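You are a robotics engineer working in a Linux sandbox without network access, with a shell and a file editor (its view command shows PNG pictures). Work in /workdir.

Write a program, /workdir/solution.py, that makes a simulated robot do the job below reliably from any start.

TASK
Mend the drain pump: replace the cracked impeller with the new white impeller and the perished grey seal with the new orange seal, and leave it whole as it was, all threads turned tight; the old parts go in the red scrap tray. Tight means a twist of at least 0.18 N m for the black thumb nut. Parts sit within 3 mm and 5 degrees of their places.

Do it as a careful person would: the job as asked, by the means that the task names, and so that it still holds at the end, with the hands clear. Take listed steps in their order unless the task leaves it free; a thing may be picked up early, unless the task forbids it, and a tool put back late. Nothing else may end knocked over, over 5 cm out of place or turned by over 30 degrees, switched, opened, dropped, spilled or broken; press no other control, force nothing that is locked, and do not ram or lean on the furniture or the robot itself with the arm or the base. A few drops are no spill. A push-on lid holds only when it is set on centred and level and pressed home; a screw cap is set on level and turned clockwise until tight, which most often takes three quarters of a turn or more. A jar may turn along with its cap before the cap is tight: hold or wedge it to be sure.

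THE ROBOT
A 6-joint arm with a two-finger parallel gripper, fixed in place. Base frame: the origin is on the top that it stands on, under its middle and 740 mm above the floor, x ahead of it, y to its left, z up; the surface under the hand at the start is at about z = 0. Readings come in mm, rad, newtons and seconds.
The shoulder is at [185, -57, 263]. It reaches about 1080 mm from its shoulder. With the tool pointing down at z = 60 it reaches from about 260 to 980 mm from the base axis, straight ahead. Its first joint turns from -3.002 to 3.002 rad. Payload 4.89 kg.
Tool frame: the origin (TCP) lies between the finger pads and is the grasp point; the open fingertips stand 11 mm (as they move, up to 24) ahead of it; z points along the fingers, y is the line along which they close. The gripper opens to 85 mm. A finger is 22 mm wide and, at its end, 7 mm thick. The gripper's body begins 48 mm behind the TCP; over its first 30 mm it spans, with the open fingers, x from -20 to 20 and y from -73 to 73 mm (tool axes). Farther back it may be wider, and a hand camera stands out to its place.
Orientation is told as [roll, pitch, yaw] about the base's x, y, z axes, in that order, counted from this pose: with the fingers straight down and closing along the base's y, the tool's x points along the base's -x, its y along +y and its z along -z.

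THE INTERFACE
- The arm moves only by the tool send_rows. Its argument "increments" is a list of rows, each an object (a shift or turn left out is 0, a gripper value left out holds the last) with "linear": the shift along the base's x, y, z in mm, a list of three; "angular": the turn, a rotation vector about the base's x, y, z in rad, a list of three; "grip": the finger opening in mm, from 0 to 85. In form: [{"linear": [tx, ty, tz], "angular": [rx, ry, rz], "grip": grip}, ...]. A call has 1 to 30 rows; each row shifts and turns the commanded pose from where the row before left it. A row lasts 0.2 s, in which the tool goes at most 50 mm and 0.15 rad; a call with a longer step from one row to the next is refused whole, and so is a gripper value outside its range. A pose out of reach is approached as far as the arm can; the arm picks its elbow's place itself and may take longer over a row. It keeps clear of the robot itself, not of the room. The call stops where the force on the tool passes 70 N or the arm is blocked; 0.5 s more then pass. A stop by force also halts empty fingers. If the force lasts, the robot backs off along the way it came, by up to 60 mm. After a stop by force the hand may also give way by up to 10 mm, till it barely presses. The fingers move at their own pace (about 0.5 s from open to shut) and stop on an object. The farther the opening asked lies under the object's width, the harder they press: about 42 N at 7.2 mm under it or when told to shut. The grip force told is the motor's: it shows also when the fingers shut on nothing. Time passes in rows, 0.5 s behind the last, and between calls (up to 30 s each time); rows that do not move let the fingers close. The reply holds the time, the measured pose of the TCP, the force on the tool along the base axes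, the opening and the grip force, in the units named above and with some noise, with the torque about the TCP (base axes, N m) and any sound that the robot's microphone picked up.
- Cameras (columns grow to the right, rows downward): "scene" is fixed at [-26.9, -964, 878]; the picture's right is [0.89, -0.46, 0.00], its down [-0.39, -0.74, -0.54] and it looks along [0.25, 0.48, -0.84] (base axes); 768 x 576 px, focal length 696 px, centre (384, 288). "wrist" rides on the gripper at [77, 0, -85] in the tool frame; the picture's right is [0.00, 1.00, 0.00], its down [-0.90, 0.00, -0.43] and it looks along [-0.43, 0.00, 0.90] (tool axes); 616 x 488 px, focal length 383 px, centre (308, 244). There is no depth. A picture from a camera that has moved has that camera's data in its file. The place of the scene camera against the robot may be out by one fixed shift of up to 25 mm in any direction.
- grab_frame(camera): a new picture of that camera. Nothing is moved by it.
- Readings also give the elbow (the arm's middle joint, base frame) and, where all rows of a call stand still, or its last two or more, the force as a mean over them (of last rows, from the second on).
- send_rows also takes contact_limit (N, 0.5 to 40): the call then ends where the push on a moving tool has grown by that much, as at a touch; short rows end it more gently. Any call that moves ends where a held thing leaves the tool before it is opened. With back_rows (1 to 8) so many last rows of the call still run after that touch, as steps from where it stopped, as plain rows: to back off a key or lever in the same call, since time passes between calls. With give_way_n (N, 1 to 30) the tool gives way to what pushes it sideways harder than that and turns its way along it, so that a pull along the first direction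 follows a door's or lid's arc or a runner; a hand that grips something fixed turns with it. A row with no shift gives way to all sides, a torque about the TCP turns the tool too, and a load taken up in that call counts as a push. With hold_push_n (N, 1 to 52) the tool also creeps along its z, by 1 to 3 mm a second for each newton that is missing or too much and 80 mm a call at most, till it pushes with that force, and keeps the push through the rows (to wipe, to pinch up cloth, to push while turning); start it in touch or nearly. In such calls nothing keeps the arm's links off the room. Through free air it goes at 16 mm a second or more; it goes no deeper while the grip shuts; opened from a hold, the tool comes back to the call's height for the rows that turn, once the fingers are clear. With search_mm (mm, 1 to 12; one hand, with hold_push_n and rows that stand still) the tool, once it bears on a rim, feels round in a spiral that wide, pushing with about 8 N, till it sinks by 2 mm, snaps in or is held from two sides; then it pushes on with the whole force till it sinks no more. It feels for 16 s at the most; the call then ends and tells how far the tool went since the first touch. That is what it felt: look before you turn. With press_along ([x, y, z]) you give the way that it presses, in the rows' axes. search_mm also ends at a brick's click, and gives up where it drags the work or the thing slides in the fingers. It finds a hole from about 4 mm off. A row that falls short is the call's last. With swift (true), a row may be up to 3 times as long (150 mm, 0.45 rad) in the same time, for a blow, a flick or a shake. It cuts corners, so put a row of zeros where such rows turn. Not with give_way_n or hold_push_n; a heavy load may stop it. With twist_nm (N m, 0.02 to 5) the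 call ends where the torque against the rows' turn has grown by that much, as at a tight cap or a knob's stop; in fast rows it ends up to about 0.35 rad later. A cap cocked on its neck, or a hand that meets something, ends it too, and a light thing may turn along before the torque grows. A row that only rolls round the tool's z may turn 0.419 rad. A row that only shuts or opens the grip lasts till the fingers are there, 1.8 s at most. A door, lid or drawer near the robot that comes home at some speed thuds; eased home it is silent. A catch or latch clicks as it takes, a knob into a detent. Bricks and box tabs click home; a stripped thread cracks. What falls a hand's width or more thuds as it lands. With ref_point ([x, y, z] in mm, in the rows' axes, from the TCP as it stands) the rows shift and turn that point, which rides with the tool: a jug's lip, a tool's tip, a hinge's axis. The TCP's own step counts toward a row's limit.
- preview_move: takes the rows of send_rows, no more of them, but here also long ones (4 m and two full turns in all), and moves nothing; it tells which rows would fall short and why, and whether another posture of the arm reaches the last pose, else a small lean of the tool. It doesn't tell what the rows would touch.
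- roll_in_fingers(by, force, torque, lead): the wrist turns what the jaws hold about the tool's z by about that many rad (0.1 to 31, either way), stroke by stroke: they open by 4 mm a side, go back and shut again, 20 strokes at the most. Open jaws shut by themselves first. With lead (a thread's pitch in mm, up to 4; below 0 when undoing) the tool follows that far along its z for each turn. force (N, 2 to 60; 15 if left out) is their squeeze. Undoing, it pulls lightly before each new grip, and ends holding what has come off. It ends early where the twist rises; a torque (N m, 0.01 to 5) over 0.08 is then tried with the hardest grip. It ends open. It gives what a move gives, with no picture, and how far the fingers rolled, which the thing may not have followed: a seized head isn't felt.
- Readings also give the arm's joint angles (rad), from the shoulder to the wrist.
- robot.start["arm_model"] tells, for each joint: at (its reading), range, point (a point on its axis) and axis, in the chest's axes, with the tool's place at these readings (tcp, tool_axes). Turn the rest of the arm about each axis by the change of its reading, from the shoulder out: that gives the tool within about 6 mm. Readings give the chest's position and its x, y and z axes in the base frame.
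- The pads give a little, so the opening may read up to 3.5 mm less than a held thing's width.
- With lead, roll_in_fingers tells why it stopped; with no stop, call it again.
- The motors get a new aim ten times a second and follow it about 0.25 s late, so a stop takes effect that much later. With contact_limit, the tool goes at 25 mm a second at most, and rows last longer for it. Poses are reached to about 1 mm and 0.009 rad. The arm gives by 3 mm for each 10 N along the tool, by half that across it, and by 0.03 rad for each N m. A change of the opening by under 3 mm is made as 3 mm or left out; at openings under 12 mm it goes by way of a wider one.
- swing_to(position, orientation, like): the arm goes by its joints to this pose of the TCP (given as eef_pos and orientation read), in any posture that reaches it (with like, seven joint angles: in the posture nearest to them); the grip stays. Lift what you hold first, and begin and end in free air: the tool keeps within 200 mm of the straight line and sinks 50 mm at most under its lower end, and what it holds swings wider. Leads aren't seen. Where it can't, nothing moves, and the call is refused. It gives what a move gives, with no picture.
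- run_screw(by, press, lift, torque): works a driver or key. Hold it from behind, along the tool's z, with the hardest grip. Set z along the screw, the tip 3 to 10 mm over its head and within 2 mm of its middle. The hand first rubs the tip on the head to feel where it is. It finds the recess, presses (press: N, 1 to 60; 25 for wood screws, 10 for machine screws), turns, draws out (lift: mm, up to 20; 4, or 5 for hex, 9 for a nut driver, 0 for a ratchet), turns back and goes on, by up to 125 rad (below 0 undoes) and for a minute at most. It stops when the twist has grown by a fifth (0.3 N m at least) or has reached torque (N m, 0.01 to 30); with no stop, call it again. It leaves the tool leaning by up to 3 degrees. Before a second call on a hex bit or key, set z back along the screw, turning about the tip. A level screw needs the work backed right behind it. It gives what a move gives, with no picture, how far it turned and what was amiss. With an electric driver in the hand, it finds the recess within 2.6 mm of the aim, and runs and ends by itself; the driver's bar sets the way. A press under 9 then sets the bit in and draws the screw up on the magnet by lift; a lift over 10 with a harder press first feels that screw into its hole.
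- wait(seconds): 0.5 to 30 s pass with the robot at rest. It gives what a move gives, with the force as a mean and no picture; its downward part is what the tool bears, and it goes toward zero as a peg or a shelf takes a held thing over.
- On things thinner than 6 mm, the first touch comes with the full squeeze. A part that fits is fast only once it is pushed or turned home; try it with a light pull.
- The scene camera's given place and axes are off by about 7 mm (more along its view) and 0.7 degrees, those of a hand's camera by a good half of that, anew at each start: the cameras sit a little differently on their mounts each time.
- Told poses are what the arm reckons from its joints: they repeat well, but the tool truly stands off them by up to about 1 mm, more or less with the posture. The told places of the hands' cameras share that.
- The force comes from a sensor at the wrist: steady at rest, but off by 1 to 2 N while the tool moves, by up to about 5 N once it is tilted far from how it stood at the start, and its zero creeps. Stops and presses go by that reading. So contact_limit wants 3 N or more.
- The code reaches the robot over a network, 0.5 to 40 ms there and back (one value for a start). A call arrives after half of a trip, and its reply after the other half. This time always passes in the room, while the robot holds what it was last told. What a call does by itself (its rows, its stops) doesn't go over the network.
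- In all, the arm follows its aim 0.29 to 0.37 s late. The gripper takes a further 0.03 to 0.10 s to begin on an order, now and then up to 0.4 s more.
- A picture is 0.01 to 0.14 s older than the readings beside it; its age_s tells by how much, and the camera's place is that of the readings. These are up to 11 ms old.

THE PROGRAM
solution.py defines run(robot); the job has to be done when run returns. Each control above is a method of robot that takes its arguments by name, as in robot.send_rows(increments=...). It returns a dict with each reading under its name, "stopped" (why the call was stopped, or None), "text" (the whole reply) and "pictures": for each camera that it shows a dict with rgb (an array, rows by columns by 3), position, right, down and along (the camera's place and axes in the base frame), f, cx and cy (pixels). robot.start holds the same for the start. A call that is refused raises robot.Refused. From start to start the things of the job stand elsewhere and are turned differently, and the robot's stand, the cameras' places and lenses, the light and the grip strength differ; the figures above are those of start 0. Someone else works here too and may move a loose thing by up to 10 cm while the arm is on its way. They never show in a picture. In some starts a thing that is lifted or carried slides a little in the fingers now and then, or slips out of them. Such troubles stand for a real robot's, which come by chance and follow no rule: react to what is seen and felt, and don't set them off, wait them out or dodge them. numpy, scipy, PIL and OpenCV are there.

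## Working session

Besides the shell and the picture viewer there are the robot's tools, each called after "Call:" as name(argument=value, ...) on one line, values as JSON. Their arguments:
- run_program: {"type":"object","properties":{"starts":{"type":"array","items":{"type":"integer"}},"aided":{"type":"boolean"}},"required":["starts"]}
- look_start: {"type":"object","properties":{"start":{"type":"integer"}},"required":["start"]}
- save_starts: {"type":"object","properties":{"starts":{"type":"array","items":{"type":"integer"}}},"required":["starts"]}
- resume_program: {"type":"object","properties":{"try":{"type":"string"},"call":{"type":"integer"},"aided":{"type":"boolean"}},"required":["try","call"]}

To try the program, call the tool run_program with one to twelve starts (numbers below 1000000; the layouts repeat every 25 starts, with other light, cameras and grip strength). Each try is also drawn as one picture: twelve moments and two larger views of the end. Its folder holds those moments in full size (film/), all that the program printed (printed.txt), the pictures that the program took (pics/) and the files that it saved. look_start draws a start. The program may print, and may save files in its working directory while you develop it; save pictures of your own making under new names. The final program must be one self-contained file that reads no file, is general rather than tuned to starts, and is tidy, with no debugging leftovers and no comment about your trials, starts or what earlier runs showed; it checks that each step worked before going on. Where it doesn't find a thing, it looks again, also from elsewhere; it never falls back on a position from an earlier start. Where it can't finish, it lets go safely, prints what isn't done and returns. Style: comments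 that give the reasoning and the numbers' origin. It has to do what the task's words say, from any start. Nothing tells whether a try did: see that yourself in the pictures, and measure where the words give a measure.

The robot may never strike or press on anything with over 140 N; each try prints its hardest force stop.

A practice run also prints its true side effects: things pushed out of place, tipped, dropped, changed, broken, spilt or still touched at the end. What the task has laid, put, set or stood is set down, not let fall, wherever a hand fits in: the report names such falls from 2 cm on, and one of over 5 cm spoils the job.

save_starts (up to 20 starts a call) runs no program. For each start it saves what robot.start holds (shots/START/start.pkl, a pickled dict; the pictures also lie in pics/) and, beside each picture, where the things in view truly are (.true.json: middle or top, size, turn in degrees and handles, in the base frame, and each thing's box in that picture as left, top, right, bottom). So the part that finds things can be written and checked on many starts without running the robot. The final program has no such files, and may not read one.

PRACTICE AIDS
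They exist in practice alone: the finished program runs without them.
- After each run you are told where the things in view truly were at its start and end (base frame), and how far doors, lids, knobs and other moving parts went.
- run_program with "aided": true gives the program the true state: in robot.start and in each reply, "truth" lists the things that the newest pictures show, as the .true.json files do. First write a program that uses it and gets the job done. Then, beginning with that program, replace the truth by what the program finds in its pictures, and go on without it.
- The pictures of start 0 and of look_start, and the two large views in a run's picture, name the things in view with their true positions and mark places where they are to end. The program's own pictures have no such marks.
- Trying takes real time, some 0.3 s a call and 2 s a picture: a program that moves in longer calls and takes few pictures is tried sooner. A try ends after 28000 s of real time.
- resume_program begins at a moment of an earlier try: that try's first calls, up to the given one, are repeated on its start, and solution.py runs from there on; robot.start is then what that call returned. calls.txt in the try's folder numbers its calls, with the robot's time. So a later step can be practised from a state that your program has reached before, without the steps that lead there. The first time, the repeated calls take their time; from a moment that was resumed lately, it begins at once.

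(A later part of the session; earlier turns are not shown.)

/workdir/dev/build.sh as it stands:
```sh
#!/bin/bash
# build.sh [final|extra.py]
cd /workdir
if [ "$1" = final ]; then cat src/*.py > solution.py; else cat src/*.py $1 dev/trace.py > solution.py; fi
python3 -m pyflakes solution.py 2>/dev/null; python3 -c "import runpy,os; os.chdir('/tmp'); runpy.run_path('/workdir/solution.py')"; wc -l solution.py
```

```bash
cd /workdir; cat src/d_search.py
```

```text
def tints(rgb):
    """Red over green and green over blue, as shares of the whole light, and the brightness."""
    r, g, b = np.moveaxis(rgb, -1, 0)
    whole = r + g + b + 1
    return (r - g) / whole, (g - b) / whole, whole / 3


def white_balance(rgb):
    """Gains that undo a camera's colour cast, by the table's green."""
    pixels = cv2.GaussianBlur(rgb.astype(np.float32), (0, 0), 1.5).reshape(-1, 3)
    green = pixels[is_green(*tints(pixels))]
    if len(green) < 2000:
        return np.ones(3, np.float32)
    mean = np.median(green, 0)
    return (TABLE_GREEN * mean.sum() / mean).astype(np.float32)


TABLE_GREEN = np.array([0.301, 0.379, 0.320])  # its shares of red, green and blue in white light


# Colours only point out where to try a shape, so their bounds are wide enough for any cast.
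def is_wood(rg, gb, light):
    yellow = np.interp(light, (190, 235), (0.068, 0.035))  # glare washes it out
    return (rg > -0.003) & (rg < 0.11) & (gb > yellow / 2) & (gb < 0.15) & (rg + gb > yellow) & (light > 70)


def is_green(rg, gb, light):
    return (rg < -0.035) & (gb > 0.005) & (light > 30)


def is_blue(rg, gb, light):
    return (rg + gb < -0.08) & (gb < -0.03) & (light > 25)


def is_red(rg, gb, light):
    return (rg > 0.13) & (gb < 0.05) & (light > 35)


def is_orange(rg, gb, light):
    return (rg > 0.13) & (gb > 0.03) & (light > 35)


def is_pale(rg, gb, light):
    return (rg > -0.03) & (rg < 0.05) & (np.abs(gb) < 0.035) & (light > 95)


def is_grey(rg, gb, light):
    return (np.abs(rg + 0.01) < 0.03) & (gb > -0.06) & (gb < 0.025) & (light > 70)


def is_stained(rg, gb, light):
    return (rg > 0) & (rg < 0.12) & (gb > 0.02) & (light > 50) & (light < 170)


def is_dark(rg, gb, light):
    return (np.abs(rg) < 0.07) & (np.abs(gb) < 0.07) & (light < 105)


def is_dull(rg, gb, light):
    return is_dark(rg, gb, 0.7 * light)


class Kind:
    """A kind of thing, as the search knows it.

    Its colour covers a patch of about this size at this level over its origin. It looks the same
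    after a turn by period (0 for a round thing); core is the part of its shape that is round.
    """

    def __init__(self, shape, colour, size, level, top, period=0.0, core=None):
        self.shape, self.colour, self.core = shape, colour, core or shape
        self.size, self.level, self.top, self.period = size, level, top, period
        self.radius = size[0] / 2

    def turns(self):
        """The turns to try from the patch's own; a step moves the rim by some 5 mm."""
        step = 5 / self.radius
        if self.period < PI:
            return np.arange(0, self.period + 1e-9, step)
        return np.concatenate([half + step * np.arange(-3, 4) for half in np.arange(0, self.period - 1, PI)])

    def middle(self, pose):
        return pose.ahead(self.top / 2).p

    def turned_in(self, view, pose):
        """From its core's pose, the thing's pose and share of edges met, at up to 45 degrees about its axis.

        The core's edges fit at any turn, so each turn is tried with the other edges alone.
        """
        if not self.period:
            return pose, agreement(view, self.shape, pose)
        most, marks = min(self.period / 2, PI / 4), self.shape.beyond(self.core)
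        poses = (pose * upright((0, 0), 0, angle) for angle in np.arange(-most, most, 0.5 / self.radius))
        pose = max(poses, key=lambda p: slide(view, marks, p, 0)[0])
        return fit([view], self.shape, pose, (0.3, 0.3, 0, 0, 0, 0.02), reaches=(2, 2, 1.5))


class Chart:
    """A square grid on the table, seen from above."""

    def __init__(self, middle, reach, cell):
        steps = np.arange(-reach, reach + cell, cell)
        self.xy = np.stack(np.meshgrid(middle[0] + steps, middle[1] + steps, indexing='ij'), -1)
        self.cell = cell

    def paint(self, views, colour, z):
        """Which cells, at this height, show this colour in any of the views."""
        cells = np.dstack([self.xy, np.full(self.xy.shape[:2], z)])
        return np.max([sample(view.mask(colour), view.project(cells)) for view in views], 0)

    def patches(self, layer, size):
        """How much better the layer fills a rectangle than the band round it, and at which turn."""
        band = 4 + 0.12 * size[0]
        half = math.ceil((math.hypot(*size) / 2 + band) / self.cell)
        x, y = np.mgrid[-half:half + 1, -half:half + 1] * self.cell
        angles = np.arange(18) * PI / 18 if size[0] != size[1] else np.zeros(1)
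        scores = []
        for c, s in zip(np.cos(angles), np.sin(angles)):
            beyond = np.maximum(np.abs(c * x + s * y) - size[0] / 2, np.abs(c * y - s * x) - size[1] / 2)
            inner, outer = beyond <= 0, (beyond > 0) & (beyond <= band)
            scores.append(cv2.filter2D(layer, -1, (inner / inner.sum() - outer / outer.sum()).astype(np.float32)))
        return np.max(scores, 0), angles[np.argmax(scores, 0)]

    def blur(self, layer, mm):
        return cv2.GaussianBlur(layer.astype(np.float32), (0, 0), mm / self.cell)

    def opened(self, mask, mm):
        """The mask without what is narrower than this."""
        size = round(mm / self.cell) | 1
        brush = cv2.getStructuringElement(cv2.MORPH_ELLIPSE, (size, size))
        return cv2.morphologyEx(mask.astype(np.uint8), cv2.MORPH_OPEN, brush) > 0

    def depth(self, mask):
        """How far each cell lies inside the mask, in mm; below 0 outside it."""
        inner, outer = (cv2.distanceTransform(m.astype(np.uint8), cv2.DIST_L2, 5) for m in (mask, ~mask))
        return np.clip(inner - outer, -1e4, 1e4) * self.cell

    def hull(self, xy):
        """The mask of all that lies between these points."""
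        mask = np.zeros(self.xy.shape[:2], np.uint8)
        if len(xy):
            cv2.fillConvexPoly(mask, cv2.convexHull(self.index(xy)[:, ::-1].astype(np.int32)), 1)
        return mask > 0

    def index(self, xy):
        index = np.round((np.asarray(xy)[..., :2] - self.xy[0, 0]) / self.cell).astype(int)
        return np.clip(index, 0, len(self.xy) - 1)

    def at(self, layer, xy):
        index = self.index(xy)
        return layer[index[..., 0], index[..., 1]]

    def away(self, xy):
        return np.linalg.norm(self.xy - np.asarray(xy)[:2], axis=-1)

    def peaks(self, layer, least, apart, count):
        layer, found = layer.copy(), []
        while len(found) < count and layer.max() > least:
            found.append(self.xy.reshape(-1, 2)[layer.argmax()])
            layer[self.away(found[-1]) < apart] = least
        return found


def board_guesses(view, hub):
    """Where, in the arm's reach, a view from afar shows the most wood with blue on it."""
    chart = Chart(hub, 1000, 8)
    wood = chart.paint([view], is_wood, BOARD)
    blue = chart.paint([view], is_blue, BOARD) * (chart.blur(wood, 50) > 0.2)
    reach = (chart.away(hub) > 380) & (chart.away(hub) < 760)
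    return chart.peaks(chart.blur(wood + 4 * blue, 120) * reach, 0.1, 350, 2)


class Ground:
    """What pictures from above tell of the work top round a place on the board.

    Each layer tells how far a cell lies inside: the board, bare wood or table, the room that board
    and table make up together, and the space that is free of anything tall.
    """

    def __init__(self, views, middle, hub):
        chart = self.chart = Chart(middle, 600, 4)
        wood, green, red = (chart.paint(views, colour, BOARD) > 0.5 for colour in (is_wood, is_green, is_red))
        # The pump and the mat may cut the board's wood in pieces. Other wood lies far off, and what
        # passes for wood on the leaflet is narrow.
        _, pieces = cv2.connectedComponents(chart.opened(wood, 24).astype(np.uint8))
        board = chart.hull(chart.xy[np.isin(pieces, pieces[chart.opened(wood, 72) & (chart.away(middle) < 280)])])
        self.board = chart.depth(board)
        self.bare = np.maximum(chart.depth(~chart.opened(~wood, 8) & board),
                               chart.depth(~chart.opened(~green, 8) & ~board))
        _, pieces = cv2.connectedComponents((~chart.opened(~(board | green | red), 44)).astype(np.uint8))
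        room = pieces == max(1, chart.at(pieces, middle))
        self.room = chart.depth(room)
        # Whatever else is near the board counts as tall, like the leaflet; only the robot's foot doesn't.
        self.free = chart.depth(room | (self.board < -240) | (chart.away(hub) < 260))

    def height(self, xy, margin=2.0):
        """The ground's height, with the board taken as larger by the margin."""
        return BOARD * (self.chart.at(self.board, xy) > -margin)


def sightings(views, kind, chart, allowed, height):
    """Upright poses at which a thing's colour stands out, with how well its shape fits, the best first.

    height tells for a place how high the thing's origin would lie there.
    """
    paint = chart.paint(views, kind.colour, height(chart.xy.mean((0, 1))) + kind.level)
    scores, angles = chart.patches(paint, kind.size)
    found = []
    for xy in chart.peaks(scores * allowed, max(0.06, 0.2 * (scores * allowed).max()), kind.radius, 6):
        guess = upright(xy, height(xy), chart.at(angles, xy))
        view = max(views, key=lambda v: len(v.outline(kind.shape, guess)[0]))
        _, pose = slide(view, kind.shape, guess, 10 + 0.15 * kind.radius, kind.turns())
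        pose, share = fit([view], kind.shape, pose)
        found.append((share, pose))
    return sorted(found, key=lambda f: -f[0])


BOX = np.array([80.0, 80.0, 28.0])  # within this, a thing's picture shifts but hardly changes
# Axes that point every way, some 22 degrees apart.
ATTITUDES = [turn(heading * UP) @ turn([0, tilt, 0]) for tilt in np.arange(9) * PI / 8
             for heading in np.linspace(0, 2 * PI, max(1, round(16 * math.sin(tilt))), endpoint=False)]


class Hunt:
    """The search of several close views for a part that may lie any way up.

    possible tells of a pose whether the part can lie so.
    """

    def __init__(self, views, kind, possible):
        self.views, self.kind, self.possible = views, kind, possible
        self.radius = kind.core.corners[:, 0].max()
        self.step = 0.12 * self.radius  # in mm, and about as many pixels
        self.edges = [self.edge_maps(view) for view in views]
        self.pose, self.merit = None, 0.0

    def edge_maps(self, view):
        """For twelve directions, one map under another: how near an edge of the part's colour runs that way."""
        coloured = cv2.dilate(view.mask(self.kind.colour), np.ones((7, 7), np.uint8))
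        brush = cv2.getStructuringElement(cv2.MORPH_ELLIPSE, (round(1.8 * self.step) | 1,) * 2)
        maps = (np.maximum(0, view.edge_field(0.1) @ way[:2]) ** 2 * coloured for way in compass(12).astype(np.float32))
        return np.vstack([cv2.GaussianBlur(cv2.dilate(m, brush), (0, 0), 0.45 * self.step) for m in maps])

    def scores(self, shape, pose, spots):
        """For each view, how well its maps bear out the shape when it is slid by each of the spots."""
        for view, edges, slid in zip(self.views, self.edges, spots):
            _, pixels, normals = view.outline(shape, pose, blocked=False)
            ways = np.round(np.arctan2(normals[:, 1], normals[:, 0]) * 12 / PI) % 12
            pixels = (pixels + np.outer(ways, [0, len(view.rgb)]))[::len(pixels) // 60 + 1]
            yield sample(edges, pixels + slid[:, None]).mean(1) if len(pixels) >= 12 else np.zeros(len(slid))

    def guesses(self, middle):
        """Slides the part's round core through a box in all attitudes. Gives the best few at two places."""
        sides = (np.arange(-side / 2, side / 2 + self.step, self.step) for side in BOX)
        shifts = np.stack(np.meshgrid(*sides), -1).reshape(-1, 3)
        # Shifts that fall on the same spot of a picture are scored once.
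        slid = (np.round((view.project(middle + shifts) - view.project(middle)) / self.step) for view in self.views)
        spots, indices = zip(*(np.unique(steps * self.step, axis=0, return_inverse=True) for steps in slid))

        def score(pose):
            return sum(seen[index.ravel()] for seen, index in zip(self.scores(self.kind.core, pose, spots), indices))

        poses = [Pose(middle, axes).ahead(-self.kind.top / 2) for axes in ATTITUDES]
        scores = np.array([score(pose) for pose in poses]) / len(self.views)
        for _ in range(2):
            if scores.max() < 0.38:
                return
            near = np.linalg.norm((shifts - shifts[scores.max(0).argmax()])[:, :2], axis=1) < 1.5 * self.radius
            for k in np.argsort(-scores[:, near].max(1))[:5]:
                yield Pose(poses[k].p + shifts[near][scores[k, near].argmax()], poses[k].R)
            scores[:, near] = 0

    def spun(self, guess):
        """The core's pose from a guess, turned about its axis till the rest of the shape fits best."""
        pose, _ = fit(self.views, self.kind.core, guess, (3, 3, 3, 0.2, 0.2, 0.2), reaches=(5, 4, 3, 2))
        angles = np.arange(0, self.kind.period + 1e-9, 4 / self.kind.radius)
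        poses = (pose * upright((0, 0), 0, angle) for angle in angles)
        return max(poses, key=lambda p: sum(self.scores(self.kind.shape, p, np.zeros((len(self.views), 1, 2))))[0])

    def weigh(self, guess):
        pose, _ = fit(self.views, self.kind.shape, guess, (2, 2, 2, 0.1, 0.1, 0.1))
        merit = evidence(self.views, self.kind.shape, pose)
        if merit > self.merit and self.possible(pose):
            self.pose, self.merit = pose, merit

    def through(self, middles):
        """Searches the boxes round these points in turn. Gives the part's pose, or None.

        The evidence for a part comes to 0.55 and more; clutter gives 0.35 at the most.
        """
        for middle in middles:
            for guess in self.guesses(middle):
                self.weigh(self.spun(guess))
            if self.merit > 0.5:
                break
        if self.pose is None:
            return None
        # A fit may have caught the wrong ones of like edges, so it is begun anew from all round.
        for guess in self.guesses(self.kind.middle(self.pose)):
            self.weigh(self.spun(guess))
        self.weigh(self.pose * upright((0, 0), 0, PI))
        self.weigh(self.pose.ahead(self.kind.top) * Pose([0, 0, 0], FLIP))
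        for nudge in np.diag([3, 3, 4, 0.15, 0.15, 0.15]):
            self.weigh(self.pose.moved(nudge))
            self.weigh(self.pose.moved(-nudge))
        return self.pose if self.merit > 0.42 else None
```

```bash
cd /workdir; dev/build.sh final; rm -rf dev/src_038; cp -r src dev/src_038; awk 'length>120' solution.py; grep -n "truth\|open(\|pickle\|print(" solution.py; md5sum solution.py
```

```text
1825 solution.py
1797:            print(f'Mishap: {trouble}.')
1822:        print('The pump is mended.')
1824:        print(f'Stopped: {trouble}. Not done: ' + '; '.join(step[0] for step in steps) + '.')
76e5dea45009a320d25344cc4908bc79  solution.py
```

Call:
run_program(starts=[75,76,77,78,79,80,81,82,83,84,85,86])

```text
start 75: the program ran to its end; ended at 911 s after 577 calls; force stops 0; side effects: none; picture: runs/038_start75/film.png
truly, at the start (base frame, mm): pump motor middle [246.0, -473.0, 70.0], turned -76.0 degrees; new orange seal middle [366.0, -293.0, 15.0], turned -47.0 degrees; grey pump chamber middle [233.0, -476.0, 110.0], turned -76.0 degrees; new white impeller middle [128.0, -356.0, 21.0], turned -79.0 degrees; black thumb nut middle [233.0, -420.0, 126.0], turned -76.0 degrees; black thumb nut middle [259.0, -525.0, 126.0], turned -76.0 degrees; cracked impeller middle [246.0, -473.0, 100.0], turned -76.0 degrees; tray top [192.0, -734.0, 13.0], turned -94.0 degrees; drain pump leaflet middle [527.0, -518.0, 133.0], turned -94.0 degrees; pump repair board middle [257.0, -528.0, 5.0], turned -94.0 degrees
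truly, at the end (base frame, mm): pump motor middle [247.0, -473.0, 70.0], turned -76.0 degrees; grey pump chamber middle [234.0, -476.0, 110.0], turned -77.0 degrees; new white impeller middle [247.0, -473.0, 100.0], turned -76.0 degrees; black thumb nut middle [234.0, -420.0, 126.0], turned -64.0 degrees; black thumb nut middle [259.0, -525.0, 126.0], turned 68.0 degrees; cracked impeller middle [190.0, -772.0, 25.0], turned -90.0 degrees; perished grey seal middle [194.0, -707.0, 19.0], turned -91.0 degrees; tray top [192.0, -734.0, 13.0], turned -94.0 degrees; pump repair board middle [257.0, -528.0, 5.0], turned -94.0 degrees; drain pump leaflet middle [527.0, -518.0, 133.0], turned -94.0 degrees; red scrap tray middle [192.0, -734.0, 23.0], turned -94.0 degrees
The pump is mended.

start 76: the program ran to its end; ended at 910 s after 575 calls; force stops 0; side effects: none; picture: runs/038_start76/film.png
truly, at the start (base frame, mm): pump motor middle [267.0, -441.0, 70.0], turned -72.0 degrees; new orange seal middle [396.0, -329.0, 15.0], turned 28.0 degrees; grey pump chamber middle [254.0, -445.0, 110.0], turned -72.0 degrees; new white impeller middle [286.0, -195.0, 21.0], turned 70.0 degrees; black thumb nut middle [250.0, -390.0, 126.0], turned -72.0 degrees; black thumb nut middle [284.0, -492.0, 126.0], turned -72.0 degrees; cracked impeller middle [267.0, -441.0, 100.0], turned -72.0 degrees; tray top [298.0, -694.0, 13.0], turned -85.0 degrees; pump repair board middle [329.0, -481.0, 5.0], turned -85.0 degrees; red scrap tray middle [298.0, -694.0, 23.0], turned -85.0 degrees; drain pump leaflet middle [593.0, -406.0, 133.0], turned -85.0 degrees
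truly, at the end (base frame, mm): pump motor middle [266.0, -441.0, 70.0], turned -72.0 degrees; grey pump chamber middle [253.0, -446.0, 110.0], turned -72.0 degrees; new white impeller middle [266.0, -441.0, 100.0], turned 19.0 degrees; black thumb nut middle [250.0, -390.0, 126.0], turned -2.0 degrees; black thumb nut middle [283.0, -492.0, 126.0], turned -48.0 degrees; cracked impeller middle [300.0, -732.0, 25.0], turned -89.0 degrees; perished grey seal middle [295.0, -668.0, 19.0], turned -61.0 degrees; tray top [298.0, -695.0, 13.0], turned -85.0 degrees; pump repair board middle [329.0, -481.0, 5.0], turned -85.0 degrees; red scrap tray middle [298.0, -695.0, 23.0], turned -85.0 degrees; drain pump leaflet middle [593.0, -406.0, 133.0], turned -85.0 degrees
The pump is mended.

start 77: the program ran to its end; ended at 918 s after 609 calls; force stops 0; side effects: none; picture: runs/038_start77/film.png
truly, at the start (base frame, mm): pump motor middle [292.0, -550.0, 70.0], turned -60.0 degrees; new orange seal middle [335.0, -393.0, 15.0], turned -142.0 degrees; grey pump chamber middle [280.0, -557.0, 110.0], turned -60.0 degrees; new white impeller middle [215.0, -262.0, 21.0], turned -56.0 degrees; black thumb nut middle [265.0, -504.0, 126.0], turned -60.0 degrees; black thumb nut middle [319.0, -597.0, 126.0], turned -60.0 degrees; tray top [240.0, -754.0, 13.0], turned -91.0 degrees; drain pump leaflet middle [575.0, -490.0, 133.0], turned -92.0 degrees; pump repair board middle [294.0, -545.0, 5.0], turned -91.0 degrees
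truly, at the end (base frame, mm): pump motor middle [292.0, -550.0, 70.0], turned -60.0 degrees; grey pump chamber middle [280.0, -557.0, 110.0], turned -60.0 degrees; new white impeller middle [292.0, -550.0, 100.0], turned -60.0 degrees; black thumb nut middle [265.0, -503.0, 126.0], turned 99.0 degrees; black thumb nut middle [319.0, -597.0, 126.0], turned 84.0 degrees; cracked impeller middle [239.0, -790.0, 25.0], turned -90.0 degrees; perished grey seal middle [241.0, -724.0, 19.0], turned -61.0 degrees; tray top [240.0, -754.0, 13.0], turned -91.0 degrees; pump repair board middle [294.0, -545.0, 5.0], turned -91.0 degrees; red scrap tray middle [240.0, -754.0, 23.0], turned -91.0 degrees; drain pump leaflet middle [575.0, -490.0, 133.0], turned -92.0 degrees
Mishap: the picture doesn't show the chamber.
The pump is mended.

start 78: the program ran to its end; ended at 904 s after 581 calls; force stops 0; side effects: none; picture: runs/038_start78/film.png
truly, at the start (base frame, mm): pump motor middle [266.0, -504.0, 70.0], turned -108.0 degrees; new orange seal middle [340.0, -339.0, 15.0], turned -110.0 degrees; grey pump chamber middle [253.0, -500.0, 110.0], turned -108.0 degrees; new white impeller middle [190.0, -361.0, 21.0], turned -116.0 degrees; black thumb nut middle [283.0, -452.0, 126.0], turned -108.0 degrees; black thumb nut middle [250.0, -555.0, 126.0], turned -108.0 degrees; cracked impeller middle [266.0, -504.0, 100.0], turned -108.0 degrees; perished grey seal middle [266.0, -504.0, 81.0], turned -108.0 degrees; tray top [216.0, -738.0, 13.0], turned -94.0 degrees; pump repair board middle [282.0, -533.0, 5.0], turned -94.0 degrees
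truly, at the end (base frame, mm): pump motor middle [266.0, -504.0, 70.0], turned -108.0 degrees; grey pump chamber middle [254.0, -499.0, 110.0], turned -108.0 degrees; new white impeller middle [266.0, -504.0, 100.0], turned -107.0 degrees; black thumb nut middle [283.0, -452.0, 126.0], turned -92.0 degrees; black thumb nut middle [250.0, -555.0, 126.0], turned 157.0 degrees; cracked impeller middle [213.0, -777.0, 25.0], turned -89.0 degrees; perished grey seal middle [218.0, -710.0, 19.0], turned -121.0 degrees; tray top [216.0, -738.0, 13.0], turned -94.0 degrees; pump repair board middle [282.0, -533.0, 5.0], turned -94.0 degrees; drain pump leaflet middle [552.0, -531.0, 133.0], turned -94.0 degrees; red scrap tray middle [216.0, -738.0, 23.0], turned -94.0 degrees
The pump is mended.

start 79: the program ran to its end; ended at 972 s after 617 calls; force stops 0; side effects: none; picture: runs/038_start79/film.png
truly, at the start (base frame, mm): pump motor middle [224.0, 478.0, 70.0], turned 110.0 degrees; new orange seal middle [212.0, 278.0, 15.0], turned 69.0 degrees; grey pump chamber middle [237.0, 482.0, 110.0], turned 110.0 degrees; new white impeller middle [309.0, 310.0, 21.0], turned -157.0 degrees; black thumb nut middle [243.0, 427.0, 126.0], turned 110.0 degrees; black thumb nut middle [206.0, 528.0, 126.0], turned 110.0 degrees; cracked impeller middle [224.0, 478.0, 100.0], turned 110.0 degrees; perished grey seal middle [224.0, 478.0, 81.0], turned 110.0 degrees; tray top [285.0, 676.0, 13.0], turned 95.0 degrees; red scrap tray middle [285.0, 676.0, 23.0], turned 95.0 degrees; pump repair board middle [255.0, 462.0, 5.0], turned 95.0 degrees; drain pump leaflet middle [-32.0, 460.0, 133.0], turned 95.0 degrees
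truly, at the end (base frame, mm): pump motor middle [224.0, 478.0, 70.0], turned 110.0 degrees; grey pump chamber middle [237.0, 482.0, 110.0], turned 110.0 degrees; new white impeller middle [224.0, 478.0, 100.0], turned -160.0 degrees; black thumb nut middle [243.0, 427.0, 126.0], turned -88.0 degrees; black thumb nut middle [205.0, 528.0, 126.0], turned 83.0 degrees; cracked impeller middle [289.0, 637.0, 25.0], turned 90.0 degrees; perished grey seal middle [283.0, 703.0, 19.0], turned 119.0 degrees; tray top [285.0, 676.0, 13.0], turned 95.0 degrees; pump repair board middle [255.0, 462.0, 5.0], turned 95.0 degrees; drain pump leaflet middle [-32.0, 460.0, 133.0], turned 95.0 degrees; red scrap tray middle [285.0, 676.0, 23.0], turned 95.0 degrees
Mishap: the fingers lost the chamber.
Mishap: the picture doesn't show the first thumb nut.
The pump is mended.

start 80: the program ran to its end; ended at 987 s after 651 calls; force stops 0; side effects: none; picture: runs/038_start80/film.png
truly, at the start (base frame, mm): pump motor middle [295.0, -431.0, 70.0], turned -66.0 degrees; new orange seal middle [323.0, -270.0, 15.0], turned -19.0 degrees; grey pump chamber middle [283.0, -436.0, 110.0], turned -66.0 degrees; new white impeller middle [242.0, -281.0, 21.0], turned 1.0 degrees; black thumb nut middle [273.0, -382.0, 126.0], turned -66.0 degrees; black thumb nut middle [318.0, -480.0, 126.0], turned -66.0 degrees; cracked impeller middle [295.0, -431.0, 100.0], turned -66.0 degrees; perished grey seal middle [295.0, -431.0, 81.0], turned -66.0 degrees; tray top [299.0, -641.0, 13.0], turned -161.0 degrees; drain pump leaflet middle [599.0, -428.0, 133.0], turned -86.0 degrees; pump repair board middle [332.0, -486.0, 5.0], turned -85.0 degrees
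truly, at the end (base frame, mm): pump motor middle [295.0, -431.0, 70.0], turned -66.0 degrees; grey pump chamber middle [283.0, -436.0, 110.0], turned -67.0 degrees; new white impeller middle [295.0, -431.0, 100.0], turned 24.0 degrees; black thumb nut middle [274.0, -381.0, 126.0], turned 63.0 degrees; black thumb nut middle [317.0, -480.0, 126.0], turned -163.0 degrees; cracked impeller middle [264.0, -653.0, 25.0], turned -1.0 degrees; perished grey seal middle [327.0, -631.0, 19.0], turned -128.0 degrees; tray top [299.0, -641.0, 13.0], turned -161.0 degrees; pump repair board middle [332.0, -486.0, 5.0], turned -85.0 degrees; red scrap tray middle [299.0, -641.0, 23.0], turned -161.0 degrees; drain pump leaflet middle [599.0, -428.0, 133.0], turned -86.0 degrees
Mishap: the fingers lost the chamber.
The pump is mended.

start 81: the program ran to its end; ended at 943 s after 603 calls; force stops 0; side effects: none; picture: runs/038_start81/film.png
truly, at the start (base frame, mm): pump motor middle [304.0, -432.0, 70.0], turned -133.0 degrees; new orange seal middle [358.0, -267.0, 15.0], turned 151.0 degrees; grey pump chamber middle [294.0, -423.0, 110.0], turned -133.0 degrees; new white impeller middle [218.0, -256.0, 21.0], turned 110.0 degrees; black thumb nut middle [341.0, -392.0, 126.0], turned -133.0 degrees; black thumb nut middle [267.0, -472.0, 126.0], turned -133.0 degrees; cracked impeller middle [304.0, -432.0, 100.0], turned -133.0 degrees; tray top [269.0, -693.0, 13.0], turned -91.0 degrees; pump repair board middle [321.0, -484.0, 5.0], turned -91.0 degrees
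truly, at the end (base frame, mm): pump motor middle [303.0, -432.0, 70.0], turned -133.0 degrees; grey pump chamber middle [293.0, -423.0, 110.0], turned -133.0 degrees; new white impeller middle [303.0, -432.0, 100.0], turned 138.0 degrees; black thumb nut middle [340.0, -392.0, 126.0], turned -128.0 degrees; black thumb nut middle [267.0, -471.0, 126.0], turned -17.0 degrees; cracked impeller middle [269.0, -731.0, 25.0], turned -89.0 degrees; perished grey seal middle [269.0, -666.0, 19.0], turned -151.0 degrees; tray top [269.0, -693.0, 13.0], turned -91.0 degrees; pump repair board middle [321.0, -484.0, 5.0], turned -91.0 degrees; drain pump leaflet middle [594.0, -441.0, 133.0], turned -91.0 degrees; red scrap tray middle [269.0, -693.0, 23.0], turned -91.0 degrees
The pump is mended.

start 82: the program ran to its end; ended at 917 s after 611 calls; force stops 0; side effects: none; picture: runs/038_start82/film.png
truly, at the start (base frame, mm): pump motor middle [291.0, -440.0, 70.0], turned -75.0 degrees; new orange seal middle [325.0, -283.0, 15.0], turned 109.0 degrees; grey pump chamber middle [278.0, -443.0, 110.0], turned -75.0 degrees; new white impeller middle [166.0, -534.0, 21.0], turned -28.0 degrees; black thumb nut middle [277.0, -388.0, 126.0], turned -75.0 degrees; black thumb nut middle [305.0, -492.0, 126.0], turned -75.0 degrees; cracked impeller middle [291.0, -440.0, 100.0], turned -75.0 degrees; tray top [253.0, -703.0, 13.0], turned -89.0 degrees; drain pump leaflet middle [569.0, -448.0, 133.0], turned -90.0 degrees; pump repair board middle [300.0, -493.0, 5.0], turned -89.0 degrees
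truly, at the end (base frame, mm): pump motor middle [291.0, -440.0, 70.0], turned -75.0 degrees; grey pump chamber middle [278.0, -444.0, 110.0], turned -76.0 degrees; new white impeller middle [291.0, -440.0, 100.0], turned 14.0 degrees; black thumb nut middle [277.0, -388.0, 126.0], turned -69.0 degrees; black thumb nut middle [305.0, -492.0, 126.0], turned -110.0 degrees; cracked impeller middle [252.0, -741.0, 25.0], turned -89.0 degrees; perished grey seal middle [252.0, -677.0, 19.0], turned -90.0 degrees; tray top [253.0, -703.0, 13.0], turned -89.0 degrees; pump repair board middle [301.0, -493.0, 5.0], turned -89.0 degrees; drain pump leaflet middle [569.0, -448.0, 133.0], turned -90.0 degrees; red scrap tray middle [253.0, -703.0, 23.0], turned -89.0 degrees
Mishap: the fingers lost the chamber.
The pump is mended.

start 83: the program ran to its end; ended at 870 s after 579 calls; force stops 0; side effects: none; picture: runs/038_start83/film.png
truly, at the start (base frame, mm): pump motor middle [238.0, -534.0, 70.0], turned -107.0 degrees; new orange seal middle [322.0, -378.0, 15.0], turned 37.0 degrees; grey pump chamber middle [225.0, -530.0, 110.0], turned -107.0 degrees; new white impeller middle [142.0, -309.0, 21.0], turned 140.0 degrees; black thumb nut middle [253.0, -483.0, 126.0], turned -107.0 degrees; black thumb nut middle [222.0, -586.0, 126.0], turned -107.0 degrees; tray top [155.0, -746.0, 13.0], turned -93.0 degrees
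truly, at the end (base frame, mm): pump motor middle [237.0, -534.0, 70.0], turned -107.0 degrees; grey pump chamber middle [225.0, -530.0, 110.0], turned -107.0 degrees; new white impeller middle [237.0, -534.0, 100.0], turned 164.0 degrees; black thumb nut middle [253.0, -482.0, 126.0], turned 173.0 degrees; black thumb nut middle [222.0, -586.0, 126.0], turned 24.0 degrees; cracked impeller middle [153.0, -785.0, 25.0], turned -89.0 degrees; perished grey seal middle [156.0, -719.0, 19.0], turned -120.0 degrees; tray top [155.0, -746.0, 13.0], turned -93.0 degrees; pump repair board middle [216.0, -539.0, 5.0], turned -93.0 degrees; drain pump leaflet middle [498.0, -458.0, 133.0], turned -92.0 degrees; red scrap tray middle [155.0, -746.0, 23.0], turned -93.0 degrees
The pump is mended.

start 84: the program ran to its end; ended at 950 s after 619 calls; force stops 0; side effects: none; picture: runs/038_start84/film.png
truly, at the start (base frame, mm): pump motor middle [328.0, -571.0, 70.0], turned -97.0 degrees; new orange seal middle [357.0, -416.0, 15.0], turned -43.0 degrees; grey pump chamber middle [314.0, -570.0, 110.0], turned -97.0 degrees; new white impeller middle [174.0, -344.0, 21.0], turned -145.0 degrees; black thumb nut middle [334.0, -518.0, 126.0], turned -97.0 degrees; black thumb nut middle [321.0, -625.0, 126.0], turned -97.0 degrees; tray top [199.0, -771.0, 13.0], turned -93.0 degrees; drain pump leaflet middle [548.0, -532.0, 133.0], turned -95.0 degrees
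truly, at the end (base frame, mm): pump motor middle [328.0, -571.0, 70.0], turned -97.0 degrees; grey pump chamber middle [315.0, -570.0, 110.0], turned -98.0 degrees; new white impeller middle [328.0, -571.0, 100.0], turned -97.0 degrees; black thumb nut middle [334.0, -517.0, 126.0], turned -84.0 degrees; black thumb nut middle [321.0, -625.0, 126.0], turned -163.0 degrees; cracked impeller middle [197.0, -808.0, 25.0], turned -90.0 degrees; perished grey seal middle [200.0, -744.0, 19.0], turned -120.0 degrees; tray top [199.0, -771.0, 13.0], turned -93.0 degrees; pump repair board middle [259.0, -564.0, 5.0], turned -93.0 degrees; drain pump leaflet middle [548.0, -532.0, 133.0], turned -95.0 degrees; red scrap tray middle [199.0, -771.0, 23.0], turned -93.0 degrees
Mishap: the picture doesn't show the new seal.
The pump is mended.

start 85: the program ran to its end; ended at 1284 s after 845 calls; force stops 0; side effects: none; picture: runs/038_start85/film.png
truly, at the start (base frame, mm): pump motor middle [232.0, -447.0, 70.0], turned -89.0 degrees; new orange seal middle [368.0, -440.0, 15.0], turned -121.0 degrees; grey pump chamber middle [218.0, -448.0, 110.0], turned -89.0 degrees; new white impeller middle [400.0, -210.0, 21.0], turned 61.0 degrees; black thumb nut middle [231.0, -393.0, 126.0], turned -89.0 degrees; black thumb nut middle [233.0, -501.0, 126.0], turned -89.0 degrees; perished grey seal middle [232.0, -447.0, 81.0], turned -89.0 degrees; tray top [211.0, -691.0, 13.0], turned -91.0 degrees; pump repair board middle [266.0, -482.0, 5.0], turned -91.0 degrees
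truly, at the end (base frame, mm): pump motor middle [232.0, -447.0, 70.0], turned -89.0 degrees; new orange seal middle [232.0, -448.0, 81.0], turned -148.0 degrees; grey pump chamber middle [6.0, -408.0, 46.0], turned 169.0 degrees; new white impeller middle [232.0, -447.0, 100.0], turned 1.0 degrees; black thumb nut middle [343.0, -584.0, 18.0], turned 34.0 degrees; black thumb nut middle [349.0, -319.0, 18.0], turned 36.0 degrees; cracked impeller middle [211.0, -729.0, 25.0], turned -89.0 degrees; perished grey seal middle [212.0, -665.0, 19.0], turned -90.0 degrees; tray top [211.0, -691.0, 13.0], turned -91.0 degrees; drain pump leaflet middle [535.0, -458.0, 133.0], turned -91.0 degrees; red scrap tray middle [211.0, -691.0, 23.0], turned -91.0 degrees; pump repair board middle [266.0, -482.0, 5.0], turned -91.0 degrees
Mishap: the fingers lost the chamber.
Mishap: the hand doesn't get to the chamber.
Mishap: the hand doesn't get to the chamber.
Mishap: the fingers lost the chamber.
Stopped: the chamber is nowhere to be seen. Not done: fit the chamber; fit the first thumb nut; fit the second thumb nut; tighten the nuts; check the pump.

start 86: the program ran to its end; ended at 900 s after 587 calls; force stops 0; side effects: none; picture: runs/038_start86/film.png
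truly, at the start (base frame, mm): pump motor middle [266.0, -472.0, 70.0], turned -59.0 degrees; new orange seal middle [249.0, -310.0, 15.0], turned -120.0 degrees; grey pump chamber middle [255.0, -478.0, 110.0], turned -59.0 degrees; new white impeller middle [123.0, -332.0, 21.0], turned -37.0 degrees; black thumb nut middle [238.0, -425.0, 126.0], turned -59.0 degrees; black thumb nut middle [294.0, -518.0, 126.0], turned -59.0 degrees; tray top [167.0, -683.0, 13.0], turned -93.0 degrees; drain pump leaflet middle [512.0, -494.0, 133.0], turned -95.0 degrees
truly, at the end (base frame, mm): pump motor middle [266.0, -472.0, 70.0], turned -59.0 degrees; grey pump chamber middle [255.0, -480.0, 110.0], turned -59.0 degrees; new white impeller middle [266.0, -472.0, 100.0], turned -59.0 degrees; black thumb nut middle [239.0, -425.0, 126.0], turned -79.0 degrees; black thumb nut middle [294.0, -518.0, 126.0], turned 115.0 degrees; cracked impeller middle [165.0, -721.0, 25.0], turned -90.0 degrees; perished grey seal middle [169.0, -656.0, 19.0], turned -62.0 degrees; tray top [167.0, -683.0, 13.0], turned -93.0 degrees; pump repair board middle [228.0, -476.0, 5.0], turned -93.0 degrees; drain pump leaflet middle [512.0, -494.0, 133.0], turned -95.0 degrees; red scrap tray middle [167.0, -683.0, 23.0], turned -93.0 degrees
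The pump is mended.
```

View /workdir/runs/038_start85/film.png

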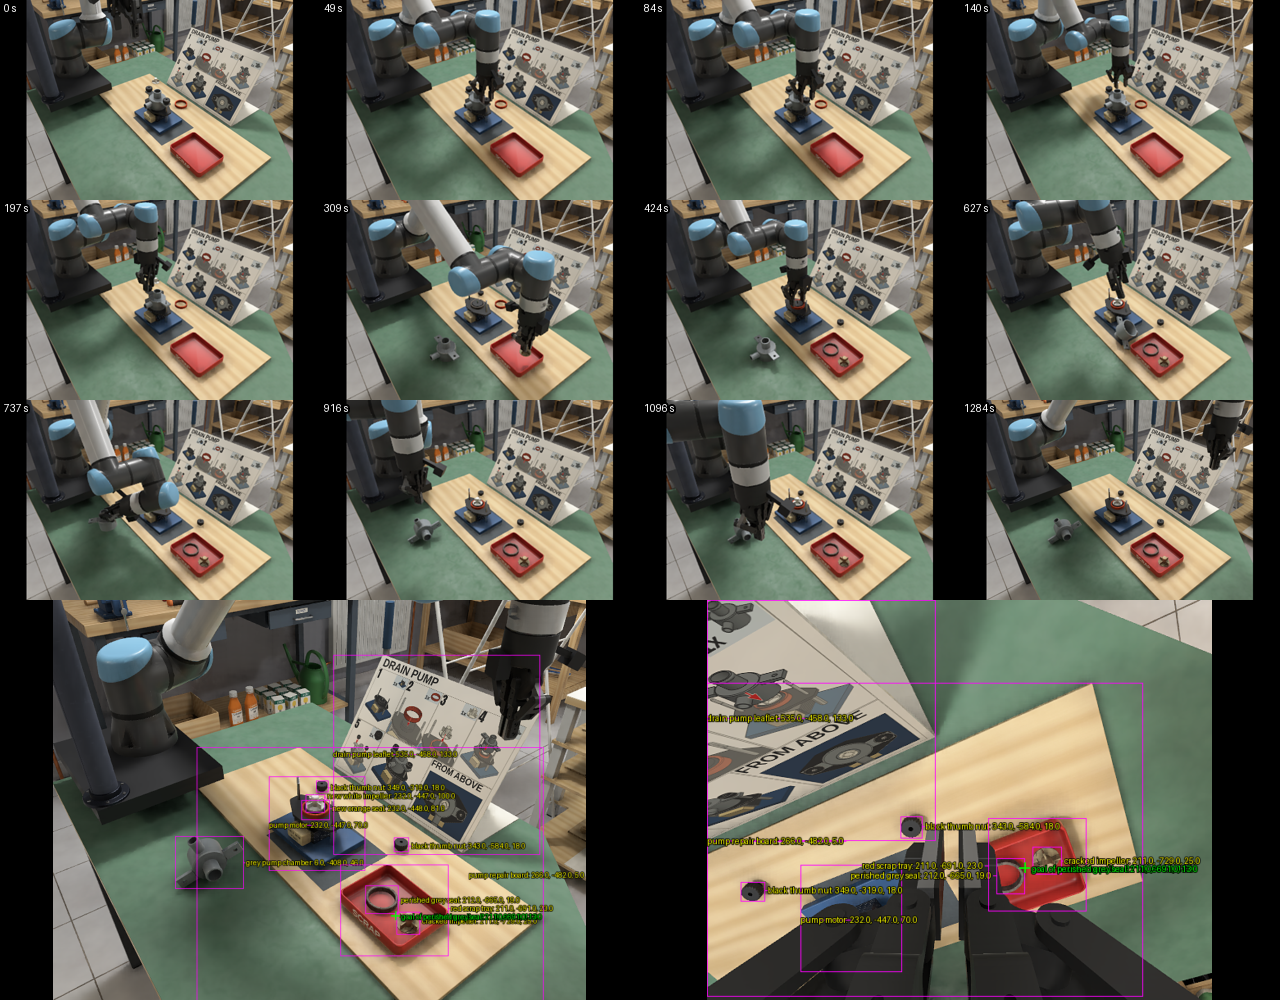

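```bash
cd /workdir; ls runs/038_start85 runs/038_start85/pics | head -150 | xargs; head -5 runs/038_start85/calls.txt | cut -c1-300; for s in 79 80 82 85; do echo == $s; grep -n -i "left the tool\|thud" runs/038_start$s/calls.txt | cut -c1-300; done; grep -h "lost the" runs/0[23]*/printed.txt | sort | uniq -c; grep -l "lost the" runs/0[23]*/printed.txt
```

```text
runs/038_start85: calls.txt film film.png pics printed.txt solution.py runs/038_start85/pics: 000_scene.json 000_scene.png 000_wrist.json 000_wrist.png 001_scene.json 001_scene.png 003_wrist.json 003_wrist.png 006_wrist.json 006_wrist.png 008_wrist.json 008_wrist.png 011_wrist.json 011_wrist.png 013_wrist.json 013_wrist.png 017_wrist.json 017_wrist.png 019_wrist.json 019_wrist.png 022_wrist.json 022_wrist.png 024_wrist.json 024_wrist.png 029_wrist.json 029_wrist.png 085_wrist.json 085_wrist.png 092_wrist.json 092_wrist.png 102_wrist.json 102_wrist.png 108_wrist.json 108_wrist.png 159_wrist.json 159_wrist.png 166_wrist.json 166_wrist.png 175_wrist.json 175_wrist.png 179_wrist.json 179_wrist.png 186_wrist.json 186_wrist.png 225_wrist.json 225_wrist.png 233_wrist.json 233_wrist.png 238_wrist.json 238_wrist.png 244_wrist.json 244_wrist.png 250_wrist.json 250_wrist.png 260_wrist.json 260_wrist.png 265_wrist.json 265_wrist.png 276_wrist.json 276_wrist.png 284_wrist.json 284_wrist.png 290_wrist.json 290_wrist.png 300_wrist.json 300_wrist.png 305_wrist.json 305_wrist.png 312_wrist.json 312_wrist.png 317_wrist.json 317_wrist.png 329_wrist.json 329_wrist.png 353_wrist.json 353_wrist.png 359_wrist.json 359_wrist.png 365_wrist.json 365_wrist.png 374_wrist.json 374_wrist.png 377_wrist.json 377_wrist.png 394_wrist.json 394_wrist.png 401_wrist.json 401_wrist.png 407_wrist.json 407_wrist.png 409_wrist.json 409_wrist.png 411_wrist.json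 411_wrist.png 413_wrist.json 413_wrist.png 416_wrist.json 416_wrist.png 418_wrist.json 418_wrist.png 420_wrist.json 420_wrist.png 422_wrist.json 422_wrist.png 435_wrist.json 435_wrist.png 437_wrist.json 437_wrist.png 439_wrist.json 439_wrist.png 441_wrist.json 441_wrist.png 443_wrist.json 443_wrist.png 448_wrist.json 448_wrist.png 450_wrist.json 450_wrist.png 452_wrist.json 452_wrist.png 454_wrist.json 454_wrist.png 469_wrist.json 469_wrist.png 471_wrist.json 471_wrist.png 473_wrist.json 473_wrist.png 475_wrist.json 475_wrist.png 477_wrist.json 477_wrist.png 481_wrist.json 481_wrist.png 483_wrist.json 483_wrist.png 485_wrist.json 485_wrist.png 487_wrist.json 487_wrist.png 503_wrist.json
1 0.0 s grab_frame
2 2.9 s send_rows
3 2.9 s grab_frame
4 5.7 s send_rows
5 5.7 s grab_frame
== 79
== 80
== 82
== 85
     21 Mishap: the fingers lost the chamber.
      6 Mishap: the fingers lost the cracked impeller.
     14 Mishap: the fingers lost the first thumb nut.
      5 Mishap: the fingers lost the new impeller.
      5 Mishap: the fingers lost the new seal.
     10 Mishap: the fingers lost the perished seal.
     14 Mishap: the fingers lost the second thumb nut.
runs/022_start15/printed.txt
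runs/023_start0/printed.txt
runs/023_start1/printed.txt
runs/023_start10/printed.txt
runs/023_start11/printed.txt
runs/023_start12/printed.txt
runs/023_start14/printed.txt
runs/023_start2/printed.txt
runs/023_start22/printed.txt
runs/023_start4/printed.txt
runs/023_start5/printed.txt
runs/023_start6/printed.txt
runs/023_start7/printed.txt
runs/025_start25/printed.txt
runs/036_start59/printed.txt
runs/038_start79/printed.txt
runs/038_start80/printed.txt
runs/038_start82/printed.txt
runs/038_start85/printed.txt
```

```bash
cd /workdir; for d in 036_start59 025_start25; do echo == $d; n=$(grep -n "Dropped" runs/$d/log.txt | head -1 | cut -d: -f1); sed -n "$((n-34)),$((n+1))p" runs/$d/log.txt | grep -v "= fit" | cut -c1-230; done
```

```text
== 036_start59
 327  527.6 w1156     . 14r [360.6, -267.4, 201.4] [-0.004, -0.002, 0.002] F[-0.4, -0.9, 0.1] Tz0.01 g45.2/0 j-1.07   
 328  531.5 w1160     . 8r [360.7, -268.2, 121.8] [0.002, 0.006, 0.0] F[-0.6, -0.2, 0.4] Tz0.02 g45.2/0 j-1.06  {'contact_limit': 10} 
 329  531.5 w1161     . picture wrist
 329  531.5 w1161     > follow chamber View
 329  531.5 w1161     < follow True
 329  531.5 w1161    < line_up View
 329  531.5 w1161    > close_on chamber Grasp <360.2 -267.5 86.7 y-0.000 l0.000>v <360.2 -267.5 9.0 y-1.571 l0.000>
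 329  531.5 w1161     > lower <360.2 -267.5 86.7 y-0.000 l0.000>v
 330  533.7 w1164      . 7r [359.9, -267.3, 94.5] [0.003, -0.003, 0.0] F[-1.1, 0.0, 0.5] Tz0.03 g45.2/0 j-1.07  {'contact_limit': 5.0} 
 331  534.8 w1165      . 2r [359.9, -267.4, 89.3] [0.003, -0.003, 0.0] F[-0.5, -0.2, 0.8] Tz0.00 g45.2/0 j-1.07  {'contact_limit': 5.0} 
 332  535.9 w1166      . 2r [360.0, -267.3, 87.2] [-0.003, 0.002, 0.0] F[-0.9, -0.4, 0.2] Tz0.02 g45.2/0 j-1.07  {'contact_limit': 5.0} 
 332  535.9 w1166     < lower False
 333  537.2 w1170     . 2r [360.0, -267.2, 87.2] [-0.003, 0.002, 0.0] F[-0.98, -0.14, 0.2] Tz0.02 g30.8/25 j-1.07   
 333  537.2 w1170         TRUTH grey pump chamber [([347.0, -267.0, 44.0], -90.0, 0)]
 334  539.0 w1176     . 2r [360.0, -267.2, 87.2] [-0.003, 0.002, 0.0] F[-0.98, -0.11, 0.16] Tz0.02 g30.8/43 j-1.07   
 334  539.0 w1176     > lift chamber Grasp <360.2 -267.5 9.0 y-1.571 l0.000>
 334  539.0 w1176      > record chamber hand
 335  539.0 w1177      . picture wrist
 335  539.0 w1177      > check_load View
 335  539.0 w1178      > feel 112.20 40 2.50
 336  542.0 w1185       . 10r [360.2, -267.2, 108.6] [-0.005, 0.002, 0.0] F[-0.2, 0.4, -0.9] Tz-0.01 g0.0/32 j-1.06 in row 10: the held thing left the tool; the command {'contact_limit': 40} 
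 336  542.0 w1185           TRUTH grey pump chamber [([356.0, -267.0, 44.0], -81.0, 0)]
 337  543.3 w1187       . 3r [360.2, -267.2, 108.8] [-0.005, 0.002, 0.0] F[-0.29, 0.21, -0.96] Tz-0.02 g0.0/32 j-1.06   
 337  543.3 w1187      ! feel Dropped('the part slipped from the fingers')
 337  543.3 w1187     ! lift Dropped('the part slipped from the fingers')
== 025_start25
 228  343.4 w 900    > follow pump View
 228  343.4 w 900    < follow True
 228  343.4 w 900   < line_up View
 228  343.4 w 900   > on_seat perished seal View
 228  343.4 w 900   < on_seat <246.0 -471.8 83.3 y-1.332 l0.006>
 229  344.6 w 902   . 2r [270.6, -465.9, 145.3] [-0.005, 0.002, -1.332] F[-0.6, 0.1, 0.1] Tz0.02 g16.1/0 j-0.08   
 229  344.6 w 902   > close_on perished seal Grasp <269.7 -466.1 113.5 y-1.332 l0.000>v <246.0 -471.8 83.3 y-1.332 l0.006>
 229  344.6 w 902    > lower <269.7 -466.1 113.5 y-1.332 l0.000>v
 230  346.4 w 904     . 6r [269.6, -466.4, 121.3] [-0.003, 0.002, -1.332] F[-0.2, -0.2, 0.4] Tz0.03 g16.1/0 j-0.08  {'contact_limit': 5.0} 
 231  347.5 w 906     . 2r [269.2, -466.4, 116.2] [0.003, -0.003, -1.333] F[-0.4, -0.3, 0.6] Tz0.03 g16.1/0 j-0.08  {'contact_limit': 5.0} 
 232  348.6 w 907     . 2r [269.8, -465.4, 114.1] [0.004, -0.003, -1.332] F[-0.6, 0.0, 0.5] Tz0.01 g16.1/0 j-0.08  {'contact_limit': 5.0} 
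 232  348.6 w 907    < lower False
 233  349.9 w 912    . 2r [270.0, -466.4, 114.3] [-0.003, -0.002, -1.33] F[-0.25, -1.96, 0.12] Tz0.09 g6.8/50 j-0.08   
 234  350.9 w 917    . 2r [270.0, -466.4, 114.3] [-0.003, -0.002, -1.33] F[-0.05, -2.51, 0.12] Tz0.10 g6.8/50 j-0.08   
 234  350.9 w 917    > lift perished seal Grasp <246.0 -471.8 83.3 y-1.332 l0.006>
 234  350.9 w 917     > record perished seal hand
 235  350.9 w 918     . picture wrist
 235  350.9 w 918     > check_load View
 235  350.9 w 918     > feel 139.30 40 2.50
 236  353.8 w 927      . 11r [269.3, -464.9, 139.1] [-0.004, 0.002, -1.332] F[-0.6, 0.2, 0.0] Tz0.01 g6.8/50 j-0.08  {'contact_limit': 40} 
 236  353.8 w 927     < feel False
 236  353.8 w 927  > lay_in_tray 28
 236  353.8 w 927   > best generator
 237  353.8 w 927    . preview ok
 237  353.8 w 927   < best (<219.1 -707.1 43.9 y-1.568 l0.009>v)
 237  353.8 w 927   > line_up scrap tray
 238  355.1 w 931    . 3r [269.4, -465.3, 205.1] [0.002, 0.003, -1.332] F[-0.5, 0.1, -0.3] Tz0.00 g0.0/38 j-0.08 in row 3: the held thing left the tool; the commande  
 239  356.4 w 932    . 3r [269.4, -465.3, 204.9] [0.0, 0.003, -1.332] F[-0.3, 0.06, -0.29] Tz-0.01 g0.0/38 j-0.08   
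 239  356.4 w 932   ! line_up Dropped('the part slipped from the fingers')
 239  356.4 w 932  ! lay_in_tray Dropped('the part slipped from the fingers')
```

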